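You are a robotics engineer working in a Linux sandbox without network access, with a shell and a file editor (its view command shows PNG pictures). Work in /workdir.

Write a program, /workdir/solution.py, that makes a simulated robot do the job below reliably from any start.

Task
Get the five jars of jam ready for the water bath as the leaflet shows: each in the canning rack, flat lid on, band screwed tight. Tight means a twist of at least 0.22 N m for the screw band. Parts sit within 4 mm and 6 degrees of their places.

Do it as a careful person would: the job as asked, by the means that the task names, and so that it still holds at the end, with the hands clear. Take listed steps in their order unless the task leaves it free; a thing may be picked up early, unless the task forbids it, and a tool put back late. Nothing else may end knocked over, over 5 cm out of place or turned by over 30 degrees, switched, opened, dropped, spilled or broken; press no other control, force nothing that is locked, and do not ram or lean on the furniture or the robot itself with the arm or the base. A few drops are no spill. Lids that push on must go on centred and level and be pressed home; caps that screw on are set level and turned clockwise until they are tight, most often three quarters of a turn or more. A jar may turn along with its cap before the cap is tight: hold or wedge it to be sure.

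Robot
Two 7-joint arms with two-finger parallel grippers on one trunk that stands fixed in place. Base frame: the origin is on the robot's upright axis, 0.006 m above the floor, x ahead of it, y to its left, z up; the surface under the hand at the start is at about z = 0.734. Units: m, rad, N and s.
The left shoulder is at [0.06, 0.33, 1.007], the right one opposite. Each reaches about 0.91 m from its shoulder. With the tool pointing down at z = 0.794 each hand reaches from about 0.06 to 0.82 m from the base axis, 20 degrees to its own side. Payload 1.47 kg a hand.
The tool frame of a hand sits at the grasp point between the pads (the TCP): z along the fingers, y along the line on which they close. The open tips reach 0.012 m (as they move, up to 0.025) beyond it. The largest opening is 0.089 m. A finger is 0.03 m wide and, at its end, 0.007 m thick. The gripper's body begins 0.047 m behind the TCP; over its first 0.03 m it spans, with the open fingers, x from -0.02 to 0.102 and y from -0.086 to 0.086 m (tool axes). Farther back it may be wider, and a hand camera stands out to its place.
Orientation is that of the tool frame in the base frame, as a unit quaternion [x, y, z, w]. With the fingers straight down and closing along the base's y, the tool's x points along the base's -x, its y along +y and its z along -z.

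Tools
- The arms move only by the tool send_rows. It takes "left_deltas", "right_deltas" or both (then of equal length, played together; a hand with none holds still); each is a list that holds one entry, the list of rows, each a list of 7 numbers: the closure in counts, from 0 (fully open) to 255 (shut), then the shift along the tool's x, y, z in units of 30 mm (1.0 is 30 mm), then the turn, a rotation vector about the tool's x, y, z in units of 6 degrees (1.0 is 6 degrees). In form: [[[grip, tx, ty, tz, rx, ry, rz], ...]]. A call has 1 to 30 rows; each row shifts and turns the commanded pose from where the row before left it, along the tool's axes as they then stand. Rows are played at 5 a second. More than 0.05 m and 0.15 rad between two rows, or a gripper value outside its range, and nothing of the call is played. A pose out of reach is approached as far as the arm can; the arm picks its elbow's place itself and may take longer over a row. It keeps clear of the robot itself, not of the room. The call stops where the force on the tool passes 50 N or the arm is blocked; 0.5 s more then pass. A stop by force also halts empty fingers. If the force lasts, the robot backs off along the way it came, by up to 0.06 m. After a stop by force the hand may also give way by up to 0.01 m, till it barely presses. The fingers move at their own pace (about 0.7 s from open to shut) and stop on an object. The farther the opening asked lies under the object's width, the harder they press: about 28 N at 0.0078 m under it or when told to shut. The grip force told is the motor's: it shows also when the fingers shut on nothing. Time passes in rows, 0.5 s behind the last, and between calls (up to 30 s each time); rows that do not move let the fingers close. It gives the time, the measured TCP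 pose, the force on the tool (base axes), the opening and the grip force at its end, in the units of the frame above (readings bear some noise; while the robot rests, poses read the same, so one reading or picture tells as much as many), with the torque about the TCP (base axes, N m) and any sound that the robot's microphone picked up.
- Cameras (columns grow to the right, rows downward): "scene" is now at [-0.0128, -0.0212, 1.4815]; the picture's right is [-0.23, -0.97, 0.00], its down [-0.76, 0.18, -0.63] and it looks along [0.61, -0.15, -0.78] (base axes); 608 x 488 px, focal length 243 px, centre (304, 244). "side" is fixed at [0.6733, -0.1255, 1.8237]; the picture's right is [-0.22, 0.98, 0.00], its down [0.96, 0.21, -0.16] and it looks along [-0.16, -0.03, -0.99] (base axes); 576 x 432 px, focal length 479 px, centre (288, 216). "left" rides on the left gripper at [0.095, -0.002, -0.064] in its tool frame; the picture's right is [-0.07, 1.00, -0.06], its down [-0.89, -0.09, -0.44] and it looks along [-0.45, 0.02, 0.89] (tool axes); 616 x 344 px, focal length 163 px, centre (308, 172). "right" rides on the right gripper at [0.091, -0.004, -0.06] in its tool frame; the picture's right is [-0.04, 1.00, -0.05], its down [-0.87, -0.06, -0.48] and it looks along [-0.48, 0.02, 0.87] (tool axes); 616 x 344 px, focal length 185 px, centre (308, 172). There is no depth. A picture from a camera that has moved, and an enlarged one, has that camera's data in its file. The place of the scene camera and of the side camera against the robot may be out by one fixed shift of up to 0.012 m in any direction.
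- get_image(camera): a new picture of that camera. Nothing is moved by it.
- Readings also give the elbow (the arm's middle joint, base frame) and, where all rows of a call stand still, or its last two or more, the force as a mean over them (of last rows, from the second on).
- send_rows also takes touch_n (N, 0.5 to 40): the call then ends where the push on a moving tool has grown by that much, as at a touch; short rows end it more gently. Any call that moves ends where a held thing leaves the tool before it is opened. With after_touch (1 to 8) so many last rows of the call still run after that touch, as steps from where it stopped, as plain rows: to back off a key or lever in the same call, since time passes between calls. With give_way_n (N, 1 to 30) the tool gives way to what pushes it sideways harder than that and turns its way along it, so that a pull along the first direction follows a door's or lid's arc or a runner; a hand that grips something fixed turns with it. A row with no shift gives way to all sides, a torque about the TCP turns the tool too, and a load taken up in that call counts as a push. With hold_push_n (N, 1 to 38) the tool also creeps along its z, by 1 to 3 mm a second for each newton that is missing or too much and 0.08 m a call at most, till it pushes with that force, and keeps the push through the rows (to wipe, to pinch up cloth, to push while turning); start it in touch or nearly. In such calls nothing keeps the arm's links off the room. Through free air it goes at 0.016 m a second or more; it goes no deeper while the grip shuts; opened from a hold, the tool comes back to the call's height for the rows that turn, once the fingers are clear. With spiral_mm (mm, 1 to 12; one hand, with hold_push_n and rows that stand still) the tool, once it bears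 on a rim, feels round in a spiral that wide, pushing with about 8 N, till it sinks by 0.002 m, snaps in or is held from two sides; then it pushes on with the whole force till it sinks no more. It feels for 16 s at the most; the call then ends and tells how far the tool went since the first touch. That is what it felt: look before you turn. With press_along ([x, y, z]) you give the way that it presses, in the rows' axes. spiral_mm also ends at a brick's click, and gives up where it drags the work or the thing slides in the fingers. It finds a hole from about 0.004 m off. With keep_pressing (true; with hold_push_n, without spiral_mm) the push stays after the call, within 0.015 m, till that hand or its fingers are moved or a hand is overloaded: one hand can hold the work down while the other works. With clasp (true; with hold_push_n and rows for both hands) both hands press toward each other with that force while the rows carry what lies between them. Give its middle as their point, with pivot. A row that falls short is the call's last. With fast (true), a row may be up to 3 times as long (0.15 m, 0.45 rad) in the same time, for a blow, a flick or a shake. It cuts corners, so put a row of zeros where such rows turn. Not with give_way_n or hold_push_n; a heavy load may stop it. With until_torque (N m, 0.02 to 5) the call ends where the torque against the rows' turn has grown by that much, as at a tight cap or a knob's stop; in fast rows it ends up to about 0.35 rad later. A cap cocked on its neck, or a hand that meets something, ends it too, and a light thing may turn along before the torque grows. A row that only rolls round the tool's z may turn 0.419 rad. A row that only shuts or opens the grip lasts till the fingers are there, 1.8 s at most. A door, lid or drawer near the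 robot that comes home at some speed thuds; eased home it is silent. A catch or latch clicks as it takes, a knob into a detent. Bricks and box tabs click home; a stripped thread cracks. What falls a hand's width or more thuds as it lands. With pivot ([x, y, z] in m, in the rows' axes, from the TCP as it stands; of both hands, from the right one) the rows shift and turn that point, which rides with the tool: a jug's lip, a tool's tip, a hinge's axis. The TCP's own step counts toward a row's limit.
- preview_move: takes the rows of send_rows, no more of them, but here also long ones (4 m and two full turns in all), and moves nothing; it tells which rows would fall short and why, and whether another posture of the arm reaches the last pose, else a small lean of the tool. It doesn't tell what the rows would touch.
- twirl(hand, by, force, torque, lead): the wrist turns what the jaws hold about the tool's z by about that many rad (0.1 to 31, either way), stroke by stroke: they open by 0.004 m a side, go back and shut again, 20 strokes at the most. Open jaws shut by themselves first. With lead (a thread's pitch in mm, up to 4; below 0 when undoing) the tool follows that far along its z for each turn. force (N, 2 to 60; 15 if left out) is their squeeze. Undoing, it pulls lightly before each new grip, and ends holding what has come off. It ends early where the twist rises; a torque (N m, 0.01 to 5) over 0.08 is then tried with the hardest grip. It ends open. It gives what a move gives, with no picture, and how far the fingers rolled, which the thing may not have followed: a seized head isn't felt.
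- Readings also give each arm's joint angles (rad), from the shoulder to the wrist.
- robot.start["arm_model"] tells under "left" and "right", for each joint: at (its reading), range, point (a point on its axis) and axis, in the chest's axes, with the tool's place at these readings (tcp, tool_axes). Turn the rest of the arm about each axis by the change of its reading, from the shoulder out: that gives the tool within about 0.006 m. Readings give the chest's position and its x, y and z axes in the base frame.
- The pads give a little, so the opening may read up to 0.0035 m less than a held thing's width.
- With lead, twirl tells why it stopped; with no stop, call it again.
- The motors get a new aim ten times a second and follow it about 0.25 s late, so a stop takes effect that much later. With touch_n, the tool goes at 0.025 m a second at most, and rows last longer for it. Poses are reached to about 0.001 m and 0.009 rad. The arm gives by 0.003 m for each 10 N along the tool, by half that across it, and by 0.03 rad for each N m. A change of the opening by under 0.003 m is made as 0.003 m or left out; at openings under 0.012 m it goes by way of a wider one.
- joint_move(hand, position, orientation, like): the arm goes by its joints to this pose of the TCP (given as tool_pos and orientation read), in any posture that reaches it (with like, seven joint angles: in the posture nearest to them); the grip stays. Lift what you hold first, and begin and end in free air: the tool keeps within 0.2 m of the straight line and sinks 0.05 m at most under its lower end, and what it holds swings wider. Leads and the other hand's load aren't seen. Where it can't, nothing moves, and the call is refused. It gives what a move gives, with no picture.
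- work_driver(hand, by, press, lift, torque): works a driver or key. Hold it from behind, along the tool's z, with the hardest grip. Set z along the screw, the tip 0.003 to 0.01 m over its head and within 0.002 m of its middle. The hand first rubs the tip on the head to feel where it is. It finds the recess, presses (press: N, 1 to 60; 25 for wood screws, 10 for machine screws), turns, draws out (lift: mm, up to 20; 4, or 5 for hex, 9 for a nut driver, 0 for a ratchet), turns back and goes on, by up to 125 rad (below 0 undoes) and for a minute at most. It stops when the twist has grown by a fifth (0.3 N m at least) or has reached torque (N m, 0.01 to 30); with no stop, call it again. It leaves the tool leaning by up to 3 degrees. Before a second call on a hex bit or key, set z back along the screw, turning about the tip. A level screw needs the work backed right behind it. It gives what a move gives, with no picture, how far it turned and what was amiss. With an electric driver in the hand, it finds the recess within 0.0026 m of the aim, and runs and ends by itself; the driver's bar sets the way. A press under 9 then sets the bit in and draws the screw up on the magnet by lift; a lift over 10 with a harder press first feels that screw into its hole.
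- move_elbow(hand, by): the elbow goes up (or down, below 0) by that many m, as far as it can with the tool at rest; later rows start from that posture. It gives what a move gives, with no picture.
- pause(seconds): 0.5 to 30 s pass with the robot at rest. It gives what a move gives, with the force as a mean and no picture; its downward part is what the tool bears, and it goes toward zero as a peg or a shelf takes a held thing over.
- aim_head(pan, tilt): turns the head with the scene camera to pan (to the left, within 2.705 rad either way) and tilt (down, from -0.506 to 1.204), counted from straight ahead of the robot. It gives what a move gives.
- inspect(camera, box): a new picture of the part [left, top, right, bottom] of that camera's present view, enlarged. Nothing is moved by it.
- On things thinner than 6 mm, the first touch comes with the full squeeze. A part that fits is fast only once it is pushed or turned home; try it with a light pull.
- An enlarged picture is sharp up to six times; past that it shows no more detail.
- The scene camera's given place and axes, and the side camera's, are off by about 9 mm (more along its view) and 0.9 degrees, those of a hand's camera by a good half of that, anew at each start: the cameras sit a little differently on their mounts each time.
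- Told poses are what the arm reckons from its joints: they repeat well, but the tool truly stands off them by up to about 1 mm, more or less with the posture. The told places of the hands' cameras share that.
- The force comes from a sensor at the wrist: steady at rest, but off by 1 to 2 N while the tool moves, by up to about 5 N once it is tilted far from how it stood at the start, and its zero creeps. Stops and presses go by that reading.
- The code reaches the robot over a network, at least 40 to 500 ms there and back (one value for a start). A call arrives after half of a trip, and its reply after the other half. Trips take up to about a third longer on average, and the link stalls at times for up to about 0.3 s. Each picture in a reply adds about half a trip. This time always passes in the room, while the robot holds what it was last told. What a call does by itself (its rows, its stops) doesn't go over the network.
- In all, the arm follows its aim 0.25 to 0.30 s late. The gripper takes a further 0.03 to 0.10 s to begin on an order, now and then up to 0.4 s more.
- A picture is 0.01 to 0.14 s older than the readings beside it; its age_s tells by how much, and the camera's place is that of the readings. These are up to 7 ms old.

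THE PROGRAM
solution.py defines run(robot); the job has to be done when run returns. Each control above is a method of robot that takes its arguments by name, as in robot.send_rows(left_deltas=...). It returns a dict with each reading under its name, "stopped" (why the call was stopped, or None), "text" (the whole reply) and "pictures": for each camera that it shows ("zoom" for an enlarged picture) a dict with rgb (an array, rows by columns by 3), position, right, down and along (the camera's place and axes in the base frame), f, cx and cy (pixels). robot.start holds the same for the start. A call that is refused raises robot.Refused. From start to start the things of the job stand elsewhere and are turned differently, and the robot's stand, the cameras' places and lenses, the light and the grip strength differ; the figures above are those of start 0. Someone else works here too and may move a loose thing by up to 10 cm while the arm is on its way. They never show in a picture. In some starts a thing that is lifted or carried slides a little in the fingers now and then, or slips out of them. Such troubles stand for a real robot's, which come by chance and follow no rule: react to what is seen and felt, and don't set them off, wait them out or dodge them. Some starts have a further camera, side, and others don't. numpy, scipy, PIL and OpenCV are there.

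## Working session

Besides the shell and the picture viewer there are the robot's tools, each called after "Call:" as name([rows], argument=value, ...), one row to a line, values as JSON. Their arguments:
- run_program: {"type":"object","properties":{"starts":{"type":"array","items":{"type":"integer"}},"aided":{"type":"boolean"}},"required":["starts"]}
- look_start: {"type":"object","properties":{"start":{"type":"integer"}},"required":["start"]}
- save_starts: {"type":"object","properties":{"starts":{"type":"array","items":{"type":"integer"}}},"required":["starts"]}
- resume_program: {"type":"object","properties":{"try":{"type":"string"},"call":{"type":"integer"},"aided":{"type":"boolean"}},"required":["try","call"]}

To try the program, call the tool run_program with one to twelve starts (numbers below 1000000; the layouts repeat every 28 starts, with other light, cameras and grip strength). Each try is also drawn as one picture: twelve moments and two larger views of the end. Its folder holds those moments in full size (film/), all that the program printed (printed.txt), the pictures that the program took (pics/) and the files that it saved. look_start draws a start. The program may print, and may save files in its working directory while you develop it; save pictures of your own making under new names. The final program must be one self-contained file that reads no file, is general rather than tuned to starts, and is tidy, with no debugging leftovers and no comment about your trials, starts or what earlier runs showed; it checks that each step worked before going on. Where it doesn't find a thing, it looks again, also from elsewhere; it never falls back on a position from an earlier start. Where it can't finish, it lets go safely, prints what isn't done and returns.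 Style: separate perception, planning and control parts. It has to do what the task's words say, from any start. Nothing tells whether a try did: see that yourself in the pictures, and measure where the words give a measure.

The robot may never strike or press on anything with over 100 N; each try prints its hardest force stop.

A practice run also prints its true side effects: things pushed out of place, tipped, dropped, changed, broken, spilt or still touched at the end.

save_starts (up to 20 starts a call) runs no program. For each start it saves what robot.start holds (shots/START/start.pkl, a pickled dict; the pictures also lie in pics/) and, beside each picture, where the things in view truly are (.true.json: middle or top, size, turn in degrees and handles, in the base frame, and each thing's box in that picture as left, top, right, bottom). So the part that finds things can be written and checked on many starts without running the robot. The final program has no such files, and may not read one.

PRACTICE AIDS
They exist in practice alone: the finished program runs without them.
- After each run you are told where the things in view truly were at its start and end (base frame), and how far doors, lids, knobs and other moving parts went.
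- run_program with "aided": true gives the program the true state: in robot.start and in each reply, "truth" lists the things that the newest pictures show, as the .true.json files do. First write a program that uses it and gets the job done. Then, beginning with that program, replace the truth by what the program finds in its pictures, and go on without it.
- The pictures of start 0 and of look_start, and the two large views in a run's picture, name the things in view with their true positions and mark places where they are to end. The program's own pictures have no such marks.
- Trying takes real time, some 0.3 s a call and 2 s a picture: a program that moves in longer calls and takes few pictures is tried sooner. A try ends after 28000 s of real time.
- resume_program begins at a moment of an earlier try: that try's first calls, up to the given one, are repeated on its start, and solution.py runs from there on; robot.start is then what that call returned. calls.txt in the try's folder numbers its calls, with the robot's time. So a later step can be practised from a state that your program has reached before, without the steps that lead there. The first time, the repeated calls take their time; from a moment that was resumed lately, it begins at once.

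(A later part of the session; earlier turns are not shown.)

View /workdir/pics/m.png

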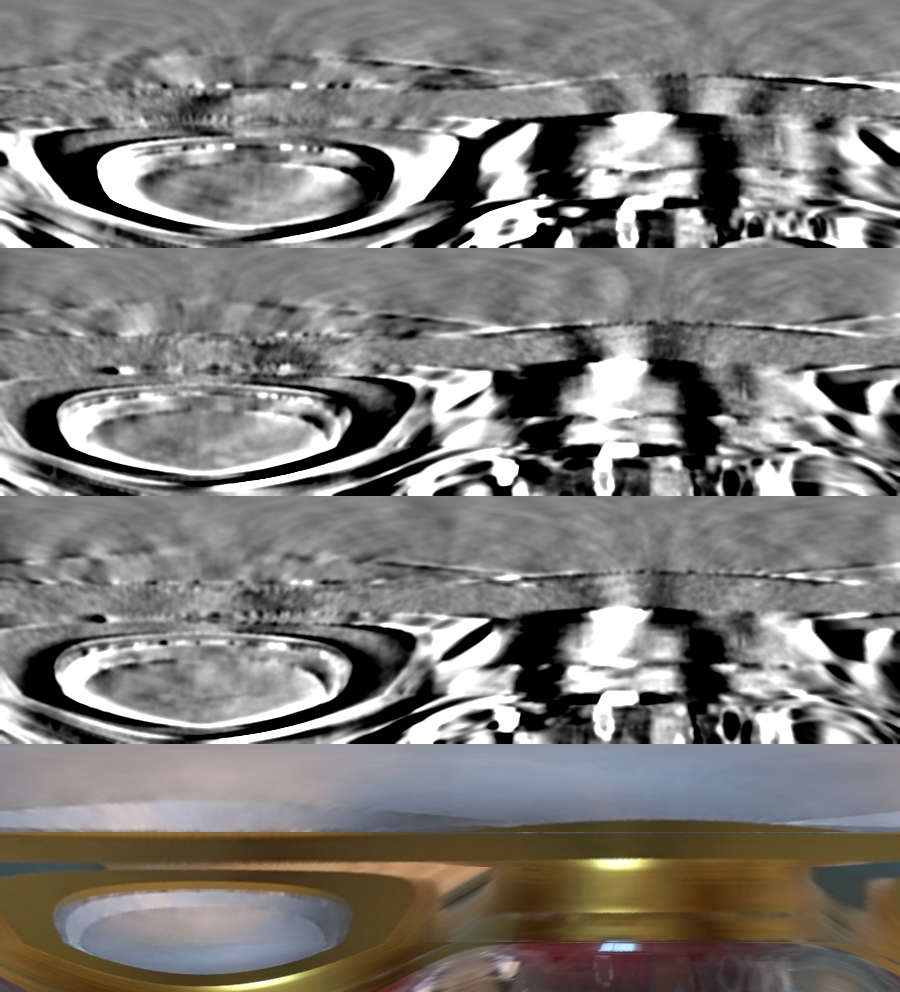

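```bash
cd /workdir && cat mk.sh && wc -l src/*.py && cat src/0_common.py && cat src/5_job.py
```

```text
#!/bin/bash
# mk.sh [final | TRY CALL [TRY CALL ...]]
cd /workdir
if [ "$1" = final ]; then cat src/*.py > solution.py; else
( cat src/*.py; [ -n "$EXTRA" ] && cat $EXTRA; echo "RESUMES='$*'.split()"; cat dev/harness.py ) > solution.py; fi
python -m py_compile solution.py; wc -l solution.py
  208 src/0_common.py
  228 src/1_views.py
  263 src/2_parts.py
  349 src/3_model.py
  165 src/4_control.py
  585 src/5_job.py
 1798 total
"""Get five jars of jam ready for the water bath.

The steps follow the leaflet: every jar into a ring of the rack, a flat lid on
every jar, then a band screwed tight on every jar. For the final twist one hand
holds the lid down, so that the jar cannot turn along, while the other turns.

Parts of the file: geometry, perception, planning, control, the job.
"""
from dataclasses import dataclass, replace
from itertools import chain, product

import cv2
import numpy as np
from scipy import ndimage
from scipy.optimize import least_squares, linear_sum_assignment
from scipy.spatial import cKDTree
from scipy.spatial.transform import Rotation

# =============================================================================
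# Geometry
# =============================================================================

HANDS = ("left", "right")
SIDE = {"left": 1.0, "right": -1.0}
OTHER = {"left": "right", "right": "left"}
X, Y, UP = np.eye(3)
LEVEL = X + Y
COUNT = 5

# Shapes of the kit in m. All share one scale factor, measured on the rack.
PLATE_RADIUS = 0.1095
PLATE_THICKNESS = 0.007
HOLE_RADII = 0.0231 + 0.01385 * np.arange(6)
HOLES_PER_CIRCLE = 30
HOLE_PHASE = np.radians(-3.0)
RING_CIRCLE = 0.0714
RING_RADIUS = 0.032
RING_HEIGHT = 0.028
KNOB_RADIUS = 0.011
KNOB_HEIGHT = 0.045
BOARD_THICKNESS = 0.008
PEG_HEIGHT = 0.0115
LEAFLET_LEAN = 0.5
LEAFLET_SIZE = (0.42, 0.31)
RADIUS = {"jar": 0.0273, "lid": 0.0247, "band": 0.0278}
HEIGHT = {"jar": 0.0645, "lid": 0.0039, "band": 0.0147}
JAR_PROFILE = [(0.025, 0.0), (0.0273, 0.014), (0.0273, 0.04)]
LID_RECESS = 0.0015

TRUNK_RADIUS = 0.19
PAD_HALF_WIDTH = 0.016
TURN_STEP = 0.14
CARRY_HEIGHT = 0.17
HOVER = 0.03
TWIST_STROKE = 0.3
# The presses on a lid: how far beyond its middle, the fingers' opening, and the side to which the jar is wedged.
PRESSES = [(-0.009, 0.012, 1.0), (0.007, 0.016, -1.0), (-0.009, 0.012, -1.0), (0.007, 0.016, 1.0)]
PRESS_OPENING = max(opening for _, opening, _ in PRESSES)


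class Mishap(Exception):
    """A step didn't work out as planned."""


class NoWay(Mishap):
    """A hand can't get to where it was to go."""


def unit(vector):
    return np.asarray(vector, float) / max(np.linalg.norm(vector), 1e-12)


def wrap(angle):
    return (angle + np.pi) % (2 * np.pi) - np.pi


def azimuth(vector):
    return np.arctan2(vector[1], vector[0])


def heading(angle):
    """Level unit vectors for one or more azimuths."""
    return np.stack([np.cos(angle), np.sin(angle), np.zeros_like(angle)], -1)


def turn(vectors):
    """Rotation matrices for one or more rotation vectors."""
    vectors = np.asarray(vectors, float)
    if vectors.ndim == 1:
        return cv2.Rodrigues(vectors)[0]
    return Rotation.from_rotvec(vectors.reshape(-1, 3)).as_matrix().reshape(*vectors.shape, 3)


def rotvec(matrices):
    return Rotation.from_matrix(matrices.reshape(-1, 3, 3)).as_rotvec().reshape(matrices.shape[:-1])


def about(axis, angles):
    return turn(np.multiply.outer(angles, axis))


def tilt_to(axis):
    """The shortest rotation that takes the vertical to the axis."""
    normal = np.array([-axis[1], axis[0], 0.0])
    angle = np.arctan2(np.linalg.norm(normal), axis[2])
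    return turn(unit(normal if normal.any() else X) * angle)


def level_distance(a, b):
    return float(np.hypot(a[0] - b[0], a[1] - b[1]))


@dataclass
class Pose:
    """A frame, or an array of frames: the origin p, and the axes as the columns of R."""
    p: np.ndarray
    R: np.ndarray

    def __post_init__(self):
        shape = np.broadcast_shapes(np.shape(self.p), self.R.shape[:-1])
        self.p, self.R = np.broadcast_to(self.p, shape), np.broadcast_to(self.R, shape + (3,))

    def __getitem__(self, index):
        return Pose(self.p[index], self.R[index])

    def __len__(self):
        return len(self.p)

    def __matmul__(self, other):
        return Pose(self.p + (self.R @ other.p[..., None])[..., 0], self.R @ other.R)

    @classmethod
    def join(cls, poses):
        return cls(np.vstack([pose.p for pose in poses]), np.vstack([pose.R.reshape(-1, 3, 3) for pose in poses]))

    def inverse(self):
        back = self.R.swapaxes(-1, -2)
        return Pose(-(back @ self.p[..., None])[..., 0], back)

    def apply(self, points):
        origin = self.p if self.p.ndim == 1 or np.ndim(points) == 1 else self.p[..., None, :]
        return np.asarray(points) @ self.R.swapaxes(-1, -2) + origin

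    def shifted(self, shift):
        return Pose(self.p + shift, self.R)

    def swung(self, centre, angles):
        """This frame turned about the vertical through the centre."""
        return Pose(centre, about(UP, angles)) @ self.shifted(-centre)


@dataclass(eq=False)
class Part:
    """A jar, lid or band: the middle of its top and its axis (foot to top)."""
    kind: str
    top: np.ndarray
    axis: np.ndarray
    scale: float
    score: float = 0.0
    failures: int = 0

    @property
    def radius(self):
        return RADIUS[self.kind] * self.scale

    @property
    def height(self):
        return HEIGHT[self.kind] * self.scale

    @property
    def middle(self):
        return self.top - self.axis * self.height / 2

    @property
    def tilt(self):
        return float(np.arccos(np.clip(self.axis[2], -1.0, 1.0)))

    @property
    def frame(self):
        return Pose(self.top, tilt_to(self.axis))

    def moved(self, pose):
        return replace(self, top=pose.apply(self.top), axis=pose.R @ self.axis)


@dataclass
class Rack:
    """The rack: the middle of its plate's top and the azimuth of ring 0."""
    centre: np.ndarray
    yaw: float
    scale: float

    @property
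    def table(self):
        return self.centre[2] - PLATE_THICKNESS * self.scale

    def covers(self, place):
        return level_distance(place, self.centre) < PLATE_RADIUS * self.scale

    def seat(self, ring):
        """The point of the plate under the middle of a ring."""
        return self.centre + RING_CIRCLE * self.scale * heading(self.yaw + 2 * np.pi * ring / COUNT)

    def holes(self):
        steps = np.arange(HOLES_PER_CIRCLE) + 0.5 * np.arange(len(HOLE_RADII))[:, None]
        ways = heading(self.yaw + HOLE_PHASE + 2 * np.pi * steps / HOLES_PER_CIRCLE)
        return self.centre + self.scale * (HOLE_RADII[:, None, None] * ways).reshape(-1, 3)



# =============================================================================
# The job
# =============================================================================

TABLE_GUESS = 0.738
RESISTING_TWIST, LEAST_TWIST = 0.14, 0.245
RUNNING_PUSH = 6.0
# The push that holds a jar down, by the distance from the shoulder: a stretched arm bears less.
HOLDING_PUSH = ([0.68, 0.82], [32.0, 25.0])
# The shares of that push by which it is built up and taken off, so that the rack isn't dragged along.
LOADING, UNLOADING = np.array([0.25, 0.5, 0.75, 0.95, 1.0]), np.array([0.7, 0.4, 0.15])
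THREAD_PITCH, THREAD_LENGTH = 0.0042, 0.0065
# Where the top of each part belongs, above the rack's plate.
SEATED = {"jar": 0.0645, "lid": 0.0657, "band": 0.0672}
# How far aside of its place a part may sit. A band may have drawn its jar across the ring's play.
PLAY = {"jar": 0.006, "lid": 0.0023, "band": 0.006}
# How far aside of its ring's middle a finished jar is left alone, and how far it may be at the most.
CENTRED, TOLERANCE = 0.002, 0.004
# How far above its place a part begins to go in, and how far above it counts as having gone in.
ENTRY = {"jar": (RING_HEIGHT, 0.007), "lid": (HEIGHT["lid"], 0.007), "band": (HEIGHT["band"], 0.011)}
# Turn of the camera from straight out, lean toward the shoulder, lean to the side.
ATTITUDES = [(2.2, 0.0, 0.0), (1.3, 0.1, 0.5), (0.0, 0.65, 0.0), (-1.3, 0.1, -0.5), (-2.2, 0.0, 0.0)]
SECOND_LOOKS = [(1.0, 0.1, 0.0), (-1.0, 0.1, 0.0)]
# How much higher than it seems a loose part may lie: it may have fallen off its peg, or onto the rack.
LIFTS = (0.0, -0.015, 0.015, 0.03, 0.045, 0.06)


def sits_at(part, place, proud):
    aside, higher = level_distance(part.top, place.top), part.top[2] - place.top[2]
    return aside < PLAY[part.kind] and -0.004 < higher < proud + 0.003 and part.tilt < 0.08


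class Job:
    def __init__(self, robot):
        readings = dict(robot.start)
        chest = Pose(np.array(readings["chest position"]), turn(rotvec(np.array(readings["chest axes"]).T)))
        self.troubles = (Mishap, robot.Refused)
        kinematics = {hand: Kinematics(readings["arm_model"][hand], chest) for hand in HANDS}
        self.arms = {hand: Arm(robot, hand, kinematics[hand], readings) for hand in HANDS}
        self.cameras = Cameras(robot, self.arms)
        self.planner = Planner(kinematics, {hand: self.cameras.lenses[hand].pose.p for hand in HANDS})
        self.rack = self.leaflet = self.ground = self.origin = None
        self.loose = []
        self.rings = [{} for _ in range(COUNT)]
        self.twists = [[] for _ in range(COUNT)]
        self.centred = [False] * COUNT

    # ---- getting about ----

    def parts(self):
        return self.loose + [part for ring in self.rings for part in ring.values()]

    def obstacles(self, spared=None):
        """All that is in the way, but for what stands where the spared part does."""
        parts = [part for part in self.parts() if spared is None or level_distance(part.top, spared.top) > 0.02]
        return Obstacles(self.rack, parts, self.leaflet, self.ground)

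    def above(self, pose):
        return pose.shifted(UP * (self.rack.table + CARRY_HEIGHT - pose.p[2]))

    def travel(self, arm, goal, near=None):
        """Go through free air by the joints, to a posture with the elbow up unless another is given."""
        (posture,), _ = arm.kinematics.solve(goal[None], None if near is None else near[None])
        for waypoint in self.planner.detour(arm.hand, arm.posture, posture, self.rack and self.obstacles()):
            arm.go(waypoint)
        arm.go(posture, goal)

    def visit(self, arm, poses):
        """Take the hand to each of the poses that it can get to, and yield there."""
        for pose in poses:
            try:
                self.travel(arm, pose)
            except NoWay:
                continue
            yield pose

    def drawn_in(self, arm, pose):
        """Above a pose and a little toward the shoulder, where the arm reaches more easily."""
        return self.above(pose.shifted(0.03 * unit(arm.kinematics.shoulder - pose.p)))

    def is_parked(self, hand):
        return np.linalg.norm(self.arms[hand].pose.p - self.planner.park(hand).p) < 0.03

    def park(self, *hands):
        for hand in hands:
            if not self.is_parked(hand):
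                self.arms[hand].rise((self.rack.table if self.rack else TABLE_GUESS) + CARRY_HEIGHT)
                self.travel(self.arms[hand], self.planner.park(hand))

    def take_arm(self, hand):
        self.park(OTHER[hand])
        return self.arms[hand]

    # ---- looking ----

    def spot_rack(self, scale, scales):
        """A sighting of the rack by the head camera, wherever it stands."""
        z = self.rack.centre[2] if self.rack else TABLE_GUESS + PLATE_THICKNESS
        for aside in (0.0, -0.3, 0.3):
            middle = np.array([0.55, aside, z])
            if aside:
                self.cameras.aim_head(middle)
            for place in rack_candidates(self.cameras.zoom("scene", middle, 0.36), z):
                sighting = sight_rack(self.cameras.zoom("scene", place, 0.15), Rack(place, 0.0, scale), scales, 0.05)
                if sighting:
                    return sighting
        raise Mishap("the rack isn't to be seen")

    def calibrate(self):
        """Find the rack and, by its holes seen from many sides, how the cameras truly sit."""
        self.park(*HANDS)
        first = self.spot_rack(1.0, np.arange(0.86, 1.2, 0.02))
        self.rack, sightings = first.rack, [first]
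        self.leaflet = find_leaflet(self.cameras.whole("scene"), self.rack)
        for hand in HANDS:
            arm = self.take_arm(hand)
            for _ in self.visit(arm, self.planner.lookouts(hand, self.rack.centre, self.obstacles(), ATTITUDES)):
                view = self.cameras.zoom(hand, self.rack.centre, 0.125)
                sightings += filter(None, [sight_rack(view, self.rack, np.arange(0.9, 1.11, 0.02), 0.045)])
        self.park(*HANDS)
        last = sight_rack(self.cameras.zoom("scene", self.rack.centre, 0.14), self.rack)
        if not last or level_distance(last.rack.centre, self.rack.centre) > 0.002:
            raise Mishap("the rack has been moved")
        if any(sum(sighting.view.camera == hand for sighting in sightings) < 3 for hand in HANDS):
            raise Mishap("the hands' cameras don't make out the rack")
        rack, errors = calibrate(sightings, self.rack)
        self.rack = find_rings([s.view.corrected(errors[s.view.camera]) for s in sightings], rack)
        self.cameras.errors = errors

    def model(self, kind, place, lift=0.0):
        """A part as it would lie at that place of the table: lids on pegs, the rest maybe on a board."""
        scale = self.rack.scale
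        foot = lift + (BOARD_THICKNESS + PEG_HEIGHT * scale if kind == "lid" else BOARD_THICKNESS / 2)
        return Part(kind, np.r_[place[:2], self.rack.table + foot + HEIGHT[kind] * scale], UP, scale)

    def seated(self, kind, ring):
        """A part as it is to sit at a ring, over what is there already."""
        below = [part.top for other, part in self.rings[ring].items() if other != kind] or [self.rack.seat(ring)]
        height = self.rack.centre[2] + SEATED[kind] * self.rack.scale
        return Part(kind, np.r_[np.mean(below, 0)[:2], height], UP, self.rack.scale)

    def open_rings(self, kind):
        return [ring for ring in range(COUNT) if len(self.rings[ring]) == list(SEATED).index(kind)]

    def lacks(self, kind):
        return sum(part.kind == kind for part in self.loose) < len(self.open_rings(kind))

    def gather(self, view, kind, middle, half, anywhere=False):
        """Add the loose parts that the view shows round a place: as they are laid out, or anywhere."""
        obstacles = self.obstacles()

        def allowed(place):
            alike = [view.on_plane(view.project(part.top), place[2]) for part in self.parts() if part.kind == kind]
            free = not self.rack.covers(place) and all(level_distance(place, part.top) > 0.035 for part in self.loose)
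            return ((free or anywhere) and obstacles.to_leaflet(place) > 0.005
                    and all(level_distance(place, other) > 0.025 for other in alike))

        found = [part for lift in (LIFTS if anywhere else LIFTS[:1])
< truncated lines 383-504 >
...top[2]])
                                for kind, under in self.rings[ring].items()}
        self.rings[ring][part.kind] = part

    def check_ring(self, arm, ring):
        """Look at the uppermost thing at a ring, or else at the rack, or else at what stands in the other rings."""
        for part in list(self.rings[ring].values())[-1:]:
            found = self.look(arm, part)
            if found:
                shift = Pose((found.top - part.top) * LEVEL, np.eye(3))
                self.rings[ring] = {kind: other.moved(shift) for kind, other in self.rings[ring].items()}
                return
        sighting = sight_rack(self.cameras.zoom(arm.hand, self.rack.centre, 0.11), self.rack, reach=0.008)
        if sighting:
            self.follow_rack(sighting.rack)
        elif not any(self.look(arm, list(parts.values())[-1]) for parts in self.rings if parts):
            raise Mishap("the rack isn't where it was")

    def bring(self, arm, held, ring):
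        """Carry the held part over its ring; returns it in the tool's frame."""
        held = self.check_held(arm, held)
        place, hold = self.seated(held.kind, ring), held.frame.inverse()
        if held.kind == "band":
            pose, _ = self.planner.stroke(arm.hand, place, [hold], self.obstacles(place))
        else:
            pose = self.planner.best_pose(arm.hand, place, [(hold, 0.0)], SNUG, self.obstacles(place), arm.roll)
        self.travel(arm, self.above(pose))
        self.check_ring(arm, ring)
        return self.check_held(arm, held)

    def set_down(self, arm, held, ring):
        """Lower the held part to its place, trying a little aside where it catches."""
        place = self.seated(held.kind, ring)
        begins, entered = np.multiply(ENTRY[held.kind], held.scale)
        clear = UP * (begins + 0.008)
        step, force, nudge = (0.002, 6.0, 0.0025) if held.kind == "jar" else (0.001, 3.0, 0.0013)
        arm.settle(self.above(aligned(arm.pose, held, place)))
        arm.approach(aligned(arm.pose, held, place).shifted(clear))
        for aside in (0.0, *nudge * heading(np.radians([0, 144, 288, 72, 216]))):
            held = self.check_held(arm, held)
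            pose = aligned(arm.pose, held, place).shifted(aside)
            arm.settle(pose.shifted(clear))
            arm.feel(pose.shifted(-UP * (0.001 if held.kind == "lid" else 0.003)), step, force)
            if arm.pose.p[2] - pose.p[2] < entered:
                self.rings[ring][held.kind], self.origin = held.moved(arm.pose), None
                return
            arm.move(pose.shifted(clear), 0.004)
        raise Mishap(f"the {held.kind} doesn't go down to its place")

    def release(self, arm, kind, ring, proud):
        arm.grip(2 * self.rings[ring][kind].radius + SNUG)
        arm.rise(self.rack.table + CARRY_HEIGHT)
        self.confirm(arm, kind, ring, proud)

    def confirm(self, arm, kind, ring, proud):
        """See that a part sits level at its place, or at most so much higher; else it counts as loose again."""
        place, sightings = self.seated(kind, ring), []
        lookouts = self.planner.lookouts(arm.hand, place.top, self.obstacles(), SECOND_LOOKS)
        for _ in chain([arm.pose], self.visit(arm, lookouts)):
            part = self.look(arm, place, 0.012)
            if part and sits_at(part, place, proud):
                self.note(ring, part)
                return
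            sightings += filter(None, [part])
        del self.rings[ring][kind]
        self.loose += best_of(sightings, 1)
        raise Mishap(f"the {kind} doesn't sit well")

    # ---- screwing ----

    def regrip(self, arm, band):
        """Take the band anew where the longest stroke begins; returns it as seen, and that stroke's angle."""
        holds = [hold_at(band, lean, DEPTHS["band"][0] * band.scale) for lean in LEANS[LEANS >= 0]]
        start, angle = self.planner.stroke(arm.hand, band, holds, self.obstacles(band))
        arm.grip(2 * band.radius + SNUG)
        arm.rise(arm.pose.p[2] + 0.03)
        self.travel(arm, start.shifted(0.03 * UP))
        found = self.check(arm, band)
        start = start.shifted(found.top - band.top)
        arm.settle(start.shifted(0.02 * UP))
        arm.approach(start)
        arm.grip(0.0)
        return found, angle

    def screw(self, arm, ring):
        """Turn the band that the hand has set on its jar down, stroke by stroke, until the jar turns along."""
        place, band, turned = self.seated("band", ring), self.rings[ring]["band"], 0.0
        held = band.moved(arm.pose.inverse())
        _, room = self.planner.stroke(arm.hand, place, [held.frame.inverse()], self.obstacles(place))
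        while True:
            proud = max(band.top[2] - place.top[2], 0.0)
            needed = 1.5 + 1.25 * 2 * np.pi * proud / THREAD_PITCH
            arm.swing(band.top, min(room, needed), rest=0, **arm.pressing(-RUNNING_PUSH * UP))
            turned += room
            if needed <= room or turned > 25.0:
                break
            band, room = self.regrip(arm, replace(held.moved(arm.pose), axis=UP))
            held = band.moved(arm.pose.inverse())

    # ---- tightening ----

    def stroke(self, arm, twist, push=0.0 * UP):
        """Take the band anew and turn it a little, with that push; returns the twists read on the way."""
        band = twist.band
        arm.grip(2 * band.radius + SNUG)
        arm.settle(twist.grip)
        unloaded, twists = arm.load(band.top), []
        arm.grip(0.0)
        for _ in range(3):
            arm.swing(band.top, TWIST_STROKE / 3, 0.025, rest=0, **arm.pressing(push))
            twists.append((arm.load(band.top) - unloaded)[1, 2])
        return twists

    def turn_home(self, arm, twist, side):
        """Turn the band of a jar that is held down as far as it goes; returns the twist that it bore.

        A band may bind just short of tight. Pushing it down and wedging the jar against its ring gets it past that.
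        """
        for _ in range(8):
            first = self.stroke(arm, twist)
            if max(first) > RESISTING_TWIST:
                break
            twist = twist.at(twist.band.top - UP * THREAD_PITCH * TWIST_STROKE / (2 * np.pi))
        self.stroke(arm, twist, -8.0 * UP)
        self.stroke(arm, twist, 12.0 * side - 5.0 * UP)
        return max(np.median(first), np.median(self.stroke(arm, twist)))

    def lean_on_ring(self, arm, twist, side):
        """Take the band and slide its jar aside until it touches the ring; returns the twist for that place."""
        arm.settle(twist.grip.shifted(0.025 * UP))
        arm.approach(twist.grip)
        arm.grip(0.0)
        start = arm.pose
        arm.feel(start.shifted(0.008 * side), 0.001, 4.0)
        return twist.at(twist.band.top + side * ((arm.pose.p - start.p) @ side))

    def press_and_turn(self, ring, twist, force):
        """Hold the lid down at the next of its spots and turn the band; both hands begin and end clear of it."""
        turner, presser = self.arms[twist.hand], self.arms[OTHER[twist.hand]]
        beyond, opening, way = PRESSES[len(self.twists[ring]) % len(PRESSES)]
        side = way * np.cross(UP, twist.along)
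        self.note(ring, self.check(turner, self.seated("band", ring), 0.012))
        twist = self.lean_on_ring(turner, twist.at(self.rings[ring]["band"].top), side)
        self.note(ring, twist.band)
        spot = twist.press.shifted(beyond * twist.along)
        presser.grip(opening)
        presser.move(spot.shifted(0.007 * UP), 0.008)
        presser.settle(spot.shifted(0.007 * UP))
        unloaded = presser.load(twist.band.top)
        if not presser.feel(spot.shifted(-0.012 * UP), 0.002):
            raise Mishap("the lid isn't to be felt")
        presser.bear_down(twist.band.top, force * LOADING, unloaded)
        self.twists[ring].append(self.turn_home(turner, twist, side))
        presser.bear_down(twist.band.top, force * UNLOADING, unloaded)
        self.back_off(twist)

    def back_off(self, twist):
        turner, presser = self.arms[twist.hand], self.arms[OTHER[twist.hand]]
        presser.move(presser.pose.shifted(0.012 * UP), 0.004)
        presser.move(twist.approach)
        turner.grip(2 * twist.band.radius + SNUG)
        turner.rise(twist.grip.p[2] + HOVER)

    def is_tight(self, ring):
        return sum(twist > LEAST_TWIST for twist in self.twists[ring]) >= len(PRESSES)

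    def tighten(self, ring, tries):
        """Twist a band tight while the other hand holds the jar down by its lid."""
        self.relocate_rack()
        band = replace(self.rings[ring]["band"], axis=UP)
        twists = self.planner.twists(band, self.obstacles(band))
        if not twists:
            raise Mishap("there is no room for both hands at the jar")
        twist = twists[min(4 * tries, len(twists) // 2)]
        turner, presser = self.arms[twist.hand], self.arms[OTHER[twist.hand]]
        force = np.interp(level_distance(band.top, presser.kinematics.shoulder), *HOLDING_PUSH)
        force += (2.0 if self.twists[ring] else -2.0) * tries
        turner.grip(2 * band.radius + SNUG)
        self.travel(turner, self.drawn_in(turner, twist.grip))
        turner.approach(twist.grip.shifted(HOVER * UP))
        presser.grip(PRESS_OPENING)
        self.travel(presser, twist.ready, twist.posture)
        try:
            presser.approach(twist.approach)
            for _ in PRESSES:
                if not self.is_tight(ring):
                    self.press_and_turn(ring, twist, force)
        except self.troubles:
            self.back_off(twist)
            raise
        finally:
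            presser.move(twist.ready)
            self.park(presser.hand)
            turner.move(self.drawn_in(turner, twist.grip))
        if max(self.twists[ring]) < RESISTING_TWIST:
            self.confirm(turner, "band", ring, 0.0)

    def find_band(self, arm, ring):
        """The band at a ring as the hand's camera sees it, from the first side that shows it sitting well."""
        place = Part("band", self.rack.seat(ring) + UP * SEATED["band"] * self.rack.scale, UP, self.rack.scale)
        for _ in self.visit(arm, self.planner.lookouts(arm.hand, place.top, self.obstacles(), SECOND_LOOKS)):
            band = self.look(arm, place, 0.012)
            if band and sits_at(band, place, 0.0):
                self.note(ring, band)
                return replace(band, axis=UP)
        raise Mishap("the band isn't seen to sit well")

    def centre(self, ring):
        """See that a finished jar stands in the middle of its ring; slide it there by its band if it doesn't."""
        seat = self.rack.seat(ring)
        arm = self.take_arm(min(HANDS, key=lambda hand: level_distance(seat, self.arms[hand].kinematics.shoulder)))
        band = self.find_band(arm, ring)
        if level_distance(band.top, seat) > CENTRED:
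            band, _ = self.regrip(arm, band)
            arm.move(arm.pose.shifted((seat - band.top) * LEVEL), 0.001)
            arm.grip(2 * band.radius + SNUG)
            arm.rise(self.rack.table + CARRY_HEIGHT)
            band = self.find_band(arm, ring)
        self.centred[ring] = level_distance(band.top, seat) < TOLERANCE

    # ---- the steps in their order ----

    def let_go(self):
        """Put back what a hand still holds, and take the hands away."""
        for arm in self.arms.values():
            if arm.holding and self.origin is not None and np.linalg.norm(arm.pose.p - self.origin.p) > 0.005:
                arm.rise(self.rack.table + CARRY_HEIGHT)
                self.travel(arm, self.above(self.origin))
                arm.feel(self.origin, 0.003)
            if arm.closure == SHUT:
                arm.grip(arm.read("opening") + SNUG)
        self.park(*HANDS)

    def attempt(self, step, *arguments):
        try:
            step(*arguments)
            return True
        except self.troubles as trouble:
            print(f"Trouble: {trouble}")
            self.let_go()
            return False

    def serve_next(self, kind):
        parts, rings = [part for part in self.loose if part.kind == kind], self.open_rings(kind)
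        if not parts:
            raise Mishap(f"no further {kind} is to be found")
        parts = [part for part in parts if self.rack.covers(part.top) and part.failures < 2] or parts
        busy = next((hand for hand in HANDS if not self.is_parked(hand)), None)
        hand, i, j, costs = self.planner.transfer(parts, [self.seated(kind, ring) for ring in rings],
                                                  self.obstacles, busy)
        arm = self.take_arm(hand)
        parts[i].failures += 1
        held = self.pick(arm, parts[i], costs)
        self.loose.remove(parts[i])
        self.set_down(arm, self.bring(arm, held, rings[j]), rings[j])
        if kind == "band":
            self.screw(arm, rings[j])
        self.release(arm, kind, rings[j], THREAD_LENGTH if kind == "band" else 0.0)

    def serve_all(self, kind):
        for _ in range(9):
            if self.open_rings(kind) and self.attempt(self.survey, kind):
                while self.open_rings(kind) and self.attempt(self.serve_next, kind):
                    pass

    def work(self):
        if not self.cameras.errors and not any(self.attempt(self.calibrate) for _ in range(3)):
            raise Mishap("the rack couldn't be located")
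        for kind in SEATED:
            self.serve_all(kind)
        for tries, ring in product(range(3), range(COUNT)):
            if "band" in self.rings[ring] and not self.is_tight(ring):
                self.attempt(self.tighten, ring, tries)
                if "band" not in self.rings[ring]:
                    self.twists[ring].clear()
                    self.serve_all("band")
        for _ in range(3):
            rings = [ring for ring in range(COUNT) if "band" in self.rings[ring] and not self.centred[ring]]
            if rings and self.attempt(self.relocate_rack):
                for ring in sorted(rings, key=lambda ring: self.rack.seat(ring)[1]):
                    self.attempt(self.centre, ring)
        self.park(*HANDS)

    def report(self):
        for ring in range(COUNT):
            missing = [kind for kind in SEATED if kind not in self.rings[ring]]
            borne = ", ".join(f"{twist:.2f}" for twist in self.twists[ring]) or "0"
            if missing:
                print(f"Not done: ring {ring + 1} lacks its {', '.join(missing)}.")
            elif not self.is_tight(ring):
                print(f"Not done: the band at ring {ring + 1} isn't surely tight; it bore {borne} N m.")
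            elif not self.centred[ring]:
                print(f"Not done: the jar at ring {ring + 1} isn't seen to stand at its place.")
            else:
                print(f"Ring {ring + 1} is ready; its band bore {borne} N m.")


def run(robot):
    job = Job(robot)
    try:
        job.attempt(job.work)
    except job.troubles as trouble:
        print(f"The hands couldn't be cleared: {trouble}")
    job.report()
```

```bash
cd /workdir && cat src/4_control.py
```

```text
# =============================================================================
# Control
# =============================================================================

GRIP_OPENINGS = [0.0, 0.0104, 0.0187, 0.0367, 0.054, 0.072, 0.0889]
SHUT = 255
GRIP_COUNTS = [SHUT, 225, 200, 150, 100, 50, 0]
ROW_SHIFT, ROW_TURN = 0.03, np.radians(6)
ARM_GIVE, WRIST_GIVE = 0.0003, 0.05


class Arm:
    """One arm with its hand: its latest readings and the moves made of rows."""

    def __init__(self, robot, hand, kinematics, readings):
        self.robot, self.hand, self.kinematics, self.readings = robot, hand, kinematics, readings
        self.closure = 0

    def read(self, name):
        return np.array(self.readings[f"{self.hand}_{name}"], float)

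    @property
    def pose(self):
        return Pose(self.read("tool_pos"), Rotation.from_quat(self.read("orientation")).as_matrix())

    @property
    def posture(self):
        return self.read("joint angles")

    @property
    def roll(self):
        return self.posture[6]

    @property
    def holding(self):
        return self.closure == SHUT and self.read("opening") > 0.002

    def take_in(self, reply):
        """Note a move's readings; True if it ended at a touch, or as open fingers came away from something."""
        self.readings.update(reply)
        reason = reply["stopped"]
        if reason and "asked" not in reason and (self.closure == SHUT or "left the tool" not in reason):
            raise Mishap(reason)
        if "out of reach" in reply["text"]:
            raise Mishap(f"the {self.hand} hand fell short")
        return bool(reason)

    def go(self, posture, pose=None, splits=2):
        """Go by the joints to a posture, or to the pose next to it; by halves if the whole way is refused."""
        pose = self.kinematics.forward(posture[None])[0][0] if pose is None else pose
        try:
            self.take_in(self.robot.joint_move(hand=self.hand, position=pose.p.tolist(), like=posture.tolist(),
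                                               orientation=Rotation.from_matrix(np.array(pose.R)).as_quat().tolist()))
        except self.robot.Refused as refusal:
            if not splits:
                raise NoWay(f"the {self.hand} hand can't go on: {refusal}") from refusal
            self.go((self.posture + posture) / 2, None, splits - 1)
            self.go(posture, pose, splits - 1)

    def play(self, motions, **options):
        rows = [[self.closure, *map(float, motion)] for motion in motions]
        calls = [{f"{self.hand}_deltas": [rows[first:first + 30]]} for first in range(0, len(rows), 30)]
        return any(self.take_in(self.robot.send_rows(**call, **options)) for call in calls)

    def follow(self, poses, rest=1, **options):
        steps = Pose.join([self.pose, poses[:-1]]).inverse() @ poses
        motions = np.c_[steps.p / ROW_SHIFT, rotvec(steps.R) / ROW_TURN]
        return self.play(np.vstack([motions, np.zeros((rest, 6))]), **options)

    def move(self, goal, step=0.02):
        for _ in range(3):
            if not self.follow(between(self.pose, goal, step)):
                break

    def feel(self, goal, step=0.005, force=3.0):
        """Go toward the goal until something is touched twice at one place; True if so."""
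        touched = np.full(3, np.inf)
        for _ in range(8):
            if not self.follow(between(self.pose, goal, step), rest=0, touch_n=force):
                return False
            if np.linalg.norm(self.pose.p - touched) < 0.002 or np.linalg.norm(self.pose.p - goal.p) < 0.004:
                break
            touched, step = self.pose.p, min(step, 0.002)
        return True

    def approach(self, goal):
        if self.feel(goal, force=4.0):
            raise Mishap(f"the {self.hand} hand met something on its way")

    def settle(self, goal):
        """Take out what a longer move has left of the way to the goal."""
        for _ in range(2):
            rest = self.pose.inverse() @ goal
            if np.linalg.norm(rest.p) > 0.0005 or np.linalg.norm(rotvec(rest.R)) > 0.012:
                self.move(goal)

    def rise(self, height):
        if self.pose.p[2] < height - 0.005:
            self.move(self.pose.shifted(UP * (height - self.pose.p[2])), 0.015)

    def grip(self, opening):
        closure = int(round(np.interp(opening, GRIP_OPENINGS, GRIP_COUNTS)))
        if closure != self.closure:
            self.closure = closure
            self.play(np.zeros((1, 6)))

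    def swing(self, centre, angle, step=TURN_STEP, **options):
        """Turn about the vertical through the centre, clockwise if the angle is above 0."""
        angles = np.linspace(0, -angle, int(np.ceil(abs(angle) / step)) + 1)[1:]
        return self.follow(self.pose.swung(centre, angles), **options)

    def load(self, point):
        """The force on the hand, and its moment about the point."""
        force = self.read("contact_force")
        return np.array([force, self.read("torque") + np.cross(self.pose.p - point, force)])

    def bear_down(self, point, forces, unloaded):
        """Push straight down on the point with the edges of both fingertips, with each force in turn; keep the last."""
        attitude, along = self.pose.R, heading(azimuth(self.pose.R[:, 2]))
        for force in forces:
            push, moment = self.load(point) - unloaded
            attitude = turn(along * (moment @ along) * WRIST_GIVE) @ attitude
            goal = Pose(self.pose.p + push * LEVEL * ARM_GIVE, attitude)
            self.follow(goal[None], rest=3, keep_pressing=True, **self.pressing(-force * attitude[:, 0]))

    def pressing(self, push):
        """The options of a call that keeps up that push, if there is any."""
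        force = float(np.linalg.norm(push))
        return {"hold_push_n": force, "press_along": (self.pose.R.T @ unit(push)).tolist()} if force else {}


class Cameras:
    """Takes pictures and corrects them for the cameras' mounting errors."""

    def __init__(self, robot, arms):
        self.robot, self.arms = robot, arms
        views = {name: View.of(name, robot.start["pictures"][name]) for name in ("scene", *HANDS)}
        self.lenses = {**views, **{hand: replace(views[hand], pose=arms[hand].pose.inverse() @ views[hand].pose)
                                   for hand in HANDS}}
        self.errors = {}

    def view(self, camera, picture):
        return View.of(camera, picture).corrected(self.errors.get(camera, np.zeros(6)))

    def whole(self, camera):
        return self.view(camera, self.robot.get_image(camera=camera)["pictures"][camera])

    def zoom(self, camera, centres, radius):
        """An enlarged view that takes in level discs round the centres."""
        lens = self.lenses[camera]
        if camera in HANDS:
            lens = replace(lens, pose=self.arms[camera].pose @ lens.pose)
        rims = np.reshape(centres, (-1, 1, 3)) + radius * heading(YAWS)
        pixels = np.clip(lens.project(rims.reshape(-1, 3)), 0, lens.size)
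        if np.ptp(pixels, axis=0).min() < 8:
            return self.whole(camera)
        box = [int(value) for value in (*pixels.min(0), *pixels.max(0))]
        return self.view(camera, self.robot.inspect(camera=camera, box=box)["pictures"]["zoom"])

    def aim_head(self, point):
        way = point - self.lenses["scene"].pose.p
        self.robot.aim_head(pan=float(azimuth(way)), tilt=float(min(-np.arcsin(unit(way)[2]), 1.2)))
        self.lenses["scene"] = self.whole("scene")
```

```bash
cd /workdir && cat dev/x_unlock.py 2>/dev/null | head -70; cat dev/ed.py; sed -n 1,80p dev/harness.py; grep -n "class Twist" -A28 src/3_model.py
```

```text
_state = {'k': 0}
def _ys(arm, at):
    rep = arm.robot.inspect(camera=arm.hand, box=[250, 100, 370, 300]); o = []
    for k in ('screw band', 'canning jar', 'flat lid'):
        ts = [t for t in rep['truth'] if t['name'] == k and level_distance(t['centre'], at) < 0.03]
        o.append(ts[0]['yaw'] if ts else np.nan)
    return np.array([-o[0], o[1] - o[0], o[2] - o[1]])
def _turn_home(self, arm, twist, side):
    top, along, band = twist.band.top, twist.along, twist.band
    presser = self.arms[OTHER[arm.hand]]
    y0 = _state.setdefault('y0', _ys(arm, top))
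    def ys(): return (_ys(arm, top) - y0 + 180) % 360 - 180
    def take(pose):
        arm.grip(2 * band.radius + SNUG); arm.settle(pose); z = arm.load(top); arm.grip(0.0); return z
    def go(push=0 * UP, tilt=None, shift=None):
        z = take(twist.grip); ts = []
        if tilt is not None:
            R = turn(tilt); arm.follow((Pose(top, R) @ arm.pose.shifted(-top))[None])
        for _ in range(2):
            arm.swing(top, 0.14, 0.025, rest=0, **arm.pressing(push)); l = arm.load(top) - z
            ts.append('T%d F(%d %d %d) M(%d %d)' % (100 * l[1, 2], l[0] @ along, l[0] @ side, l[0, 2], 100 * l[1] @ along, 100 * l[1] @ side))
        return ' '.join(ts)
    def undo(r):
        take(twist.grip.swung(top, -0.28)); arm.swing(top, -np.radians(min(r, 10) + 5), 0.04, rest=0)
        return ys()[1]
    def quick():
        undo(10); z = arm.load(top); arm.swing(top, 0.45, 0.14, rest=0); return 'T%d' % (100 * (arm.load(top) - z)[1, 2])
    cands = [('push', lambda: go(-8 * UP)), ('wedge', lambda: go(12 * side - 5 * UP)), ('pull', lambda: go(8 * UP)),
             ('roll+', lambda: go(tilt=0.03 * along)), ('roll-', lambda: go(tilt=-0.03 * along)),
             ('along+', lambda: go(10 * along - 3 * UP)), ('along-', lambda: go(-10 * along - 3 * UP)),
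             ('wedge-', lambda: go(-12 * side - 5 * UP)), ('quick', quick)]
    locked = False
    _p('   Y press')
    for name, f in cands:
        for _ in range(2):
            if locked: break
            t = go(); y = ys(); locked = y[1] <= 3
            _p('   Y plain ', t, y, '' if locked else 'FREE undo %d' % undo(y[1]))
        t = f(); y = ys(); locked = y[1] <= 3
        _p('   Y %-6s' % name, t, y, '' if locked else 'FREE undo %d' % undo(y[1]))
    return 0.3
Job.turn_home = _turn_home
def _work(self):
    self.attempt(self.tighten, 4 if 'band' in self.rings[2] else 1, 0)
Job.work = _work
Job.report = lambda self: None
def sub(f,a,b):
    import glob
    f=glob.glob(f'/workdir/src/{f}*')[0] if isinstance(f,int) else f
    s=open(f).read(); assert s.count(a)==1,(f,a,s.count(a)); open(f,'w').write(s.replace(a,b))
def cut(f,a,b,new):
    """replace from the start of a up to (not including) b"""
    import glob
    f=glob.glob(f'/workdir/src/{f}*')[0] if isinstance(f,int) else f
    s=open(f).read(); assert s.count(a)==1,(f,a,s.count(a)); i=s.index(a); j=s.index(b,i+1) if b else len(s); open(f,'w').write(s[:i]+new+s[j:])


# ======== development harness (not part of the final program) ========
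import os, pickle, sys, time, traceback
np.set_printoptions(precision=1, suppress=True, linewidth=200)
_NAMES = {'canning jar': 'jar', 'screw band': 'band', 'flat lid': 'lid', 'canning rack': 'rack'}
_out = []
def _p(*a):
    _out.append(' '.join(str(x) for x in a))
def _stack():
    return '>'.join(f.name for f in traceback.extract_stack()[:-2] if f.name in vars(Job) or f.name in vars(Arm)).replace('attempt>','').replace('work>','').replace('serve_all>','').replace('serve_next>','').replace('>follow','').replace('>play','')
class _Robot:
    def __init__(s, r):
        s.r, s.n, s.truth, s.Refused, s.start = r, 0, None, r.Refused, r.start
    def __getattr__(s, name):
        def call(**kw):
            t = time.time()
            try: rep = getattr(s.r, name)(**kw)
            except s.Refused as e:
                _p('   REFUSED #%d' % s.n, _stack(), e, np.round(kw.get('like', 0), 2).tolist()); raise
            s.n += 1
            if rep.get('truth'): s.truth = rep['truth']
            if name not in ('inspect', 'get_image', 'preview_move'):
                h = kw.get('hand') or ('left' if 'left_deltas' in kw else 'right')
                o = {k: v for k, v in kw.items() if 'deltas' not in k and k not in ('press_along', 'pivot', 'keep_pressing', 'like', 'position', 'orientation', 'hand')}
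                n = len(kw[h + '_deltas'][0]) if name == 'send_rows' else name
                _p('#%d t%.0f' % (s.n, rep['time']), h[0], _stack(), n, o or '', rep[h + '_tool_pos'], 'F', rep[h + '_contact_force'], 'T', rep[h + '_torque'], 'R', np.degrees(np.arcsin(np.clip(Rotation.from_quat(rep[h + "_orientation"]).as_matrix()[2, :2], -1, 1))), 'o', rep[h + '_opening'], rep[h + '_grip_force'], 'q', np.array(rep[h + '_joint angles']),
                   ('OTHER F %s T %s' % (rep[OTHER[h] + '_contact_force'], rep[OTHER[h] + '_torque'])) if np.linalg.norm(rep[OTHER[h] + '_contact_force']) > 4 else '',
                   'STOP:' + rep['stopped'].replace('the force on the tool changed by as much as was asked', 'TOUCH')[:160] if rep['stopped'] else '', [(k, v) for k, v in rep.items() if k not in s.start and k not in ('stopped', 'text', 'truth') and 'joints allow' not in k and not k.startswith('stopped') and 'mean' not in k] or '')
            return rep
        return call
_run, _checks = run, []
def run(robot):
    R = _Robot(robot); t0 = time.time()
    def nearest(kind, p):
        ts = [t for t in R.truth or [] if _NAMES.get(t['name']) == kind]
        return min(ts, key=lambda t: np.linalg.norm(t['centre'] - p)) if ts else None
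    def traced(fit):
      def traced_fit(views, guess, *a, **k):
        part = fit(views, guess, *a, **k)
        if sys._getframe(1).f_code.co_name not in ('find_parts', 'track_part', 'search_part'):
            t = nearest(part.kind, part.middle)
            vs = [replace(v, rgb=cv2.imencode('.jpg', v.rgb[..., ::-1], [cv2.IMWRITE_JPEG_QUALITY, 97])[1]) for v in (views if isinstance(views, list) else [views])]
            g = guess[0] if isinstance(guess, list) else guess
            _checks.append(dict(n=R.n, at=_stack(), view=vs[0], more=vs[1:], guess=g, guesses=guess, args=a, part=part, truth=R.truth))
            _p('   #%d fit' % R.n, _stack(), part.kind, (part.top * 1000), 'moved', (part.top - g.top) * 1000, 'tilt %.1f score %.2f' % (np.degrees(part.tilt), part.score), kind_by_colour(views[0] if isinstance(views, list) else views, part),
               '| ERR %s tilt %d yaw %d jar %s' % ((part.middle - t['centre']) * 1000, t['tilt'], t['yaw'], nearest('jar', part.middle) and nearest('jar', part.middle)['yaw']) if t else '')
        return part
      return traced_fit
    for name in ('fit_part', 'track_part', 'search_part'): globals()[name] = traced(globals()[name])
    init, attempt, follow, survey = Job.__init__, Job.attempt, Job.follow_rack, Job.survey
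    keys = ('rack', 'leaflet', 'ground', 'loose', 'rings', 'twists')
    def plain(x):
        if isinstance(x, (Rack, Part, Pose, Ground, Grid, View)): return ('@', type(x).__name__, plain(vars(x)))
        if isinstance(x, dict): return {k: plain(v) for k, v in x.items()}
        if isinstance(x, list): return [plain(v) for v in x]
        return x
    def rich(x):
        if isinstance(x, tuple) and len(x) == 3 and isinstance(x[0], str) and x[0] == '@':
            o = object.__new__(globals()[x[1]]); vars(o).update(rich(x[2])); return o
        if isinstance(x, dict): return {k: rich(v) for k, v in x.items()}
        if isinstance(x, list): return [rich(v) for v in x]
        return x
    points = {}
    RESUME = None
    if RESUMES:
        opts = [(r, int(n), pickle.load(open('/workdir/runs/%s/points.pkl' % r, 'rb'))) for r, n in zip(RESUMES[::2], RESUMES[1::2])]
        *RESUME, saved = min(opts, key=lambda o: abs(o[2][o[1]]['readings']['time'] - robot.start['time']) + 1e3 * sum(np.abs(np.subtract(o[2][o[1]]['readings'][h + '_joint angles'], robot.start[h + '_joint angles'])).sum() for h in HANDS))
        print('resumed', RESUME)
        R.start, R.n = saved['start'], RESUME[1]
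    points['start'] = R.start
    def traced_init(s, r):
        init(s, r)
        if RESUME:
            state = rich(saved[RESUME[1]])
            vars(s).update(state['job']); s.twists = [t if isinstance(t, list) else [] for t in s.twists]; s.cameras.errors = state['errors']; s.arms['left'].readings.update(state['readings'])
            for h in HANDS: s.arms[h].closure = state['closure'][h]
    def traced_attempt(s, step, *a):
        points[R.n] = pickle.loads(pickle.dumps(plain(dict(job={k: getattr(s, k) for k in keys}, errors=s.cameras.errors, closure={h: s.arms[h].closure for h in HANDS}, readings={k: v for k, v in s.arms['left'].readings.items() if k != 'pictures'}))))
        _p('== POINT', R.n, step.__name__, a, 'real %.0f' % (time.time() - t0))
195:class Twist:
196-    """Where the turning hand holds a band while the other one presses on the lid."""
197-    hand: str
198-    band: Part
199-    grip: Pose
200-    ready: Pose
201-    approach: Pose
202-    press: Pose
203-    posture: np.ndarray
204-
205-    @property
206-    def along(self):
207-        """The level direction in which the pressing fingers point."""
208-        return heading(azimuth(self.press.R[:, 2]))
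209-
210-    def at(self, top):
211-        """The same with the band's top at another place."""
212-        poses = (pose.shifted(top - self.band.top) for pose in (self.grip, self.ready, self.approach, self.press))
213-        return Twist(self.hand, replace(self.band, top=top), *poses, self.posture)
214-
215-
216-class Planner:
217-    def __init__(self, kinematics, cameras):
218-        self.kinematics, self.cameras = kinematics, cameras
219-
220-    def shape(self, hand, part, spare):
221-        return Shape(self.cameras[hand], 2 * part.radius, 2 * part.radius + spare)
222-
223-    def rate(self, hand, poses, shape, obstacles):
```

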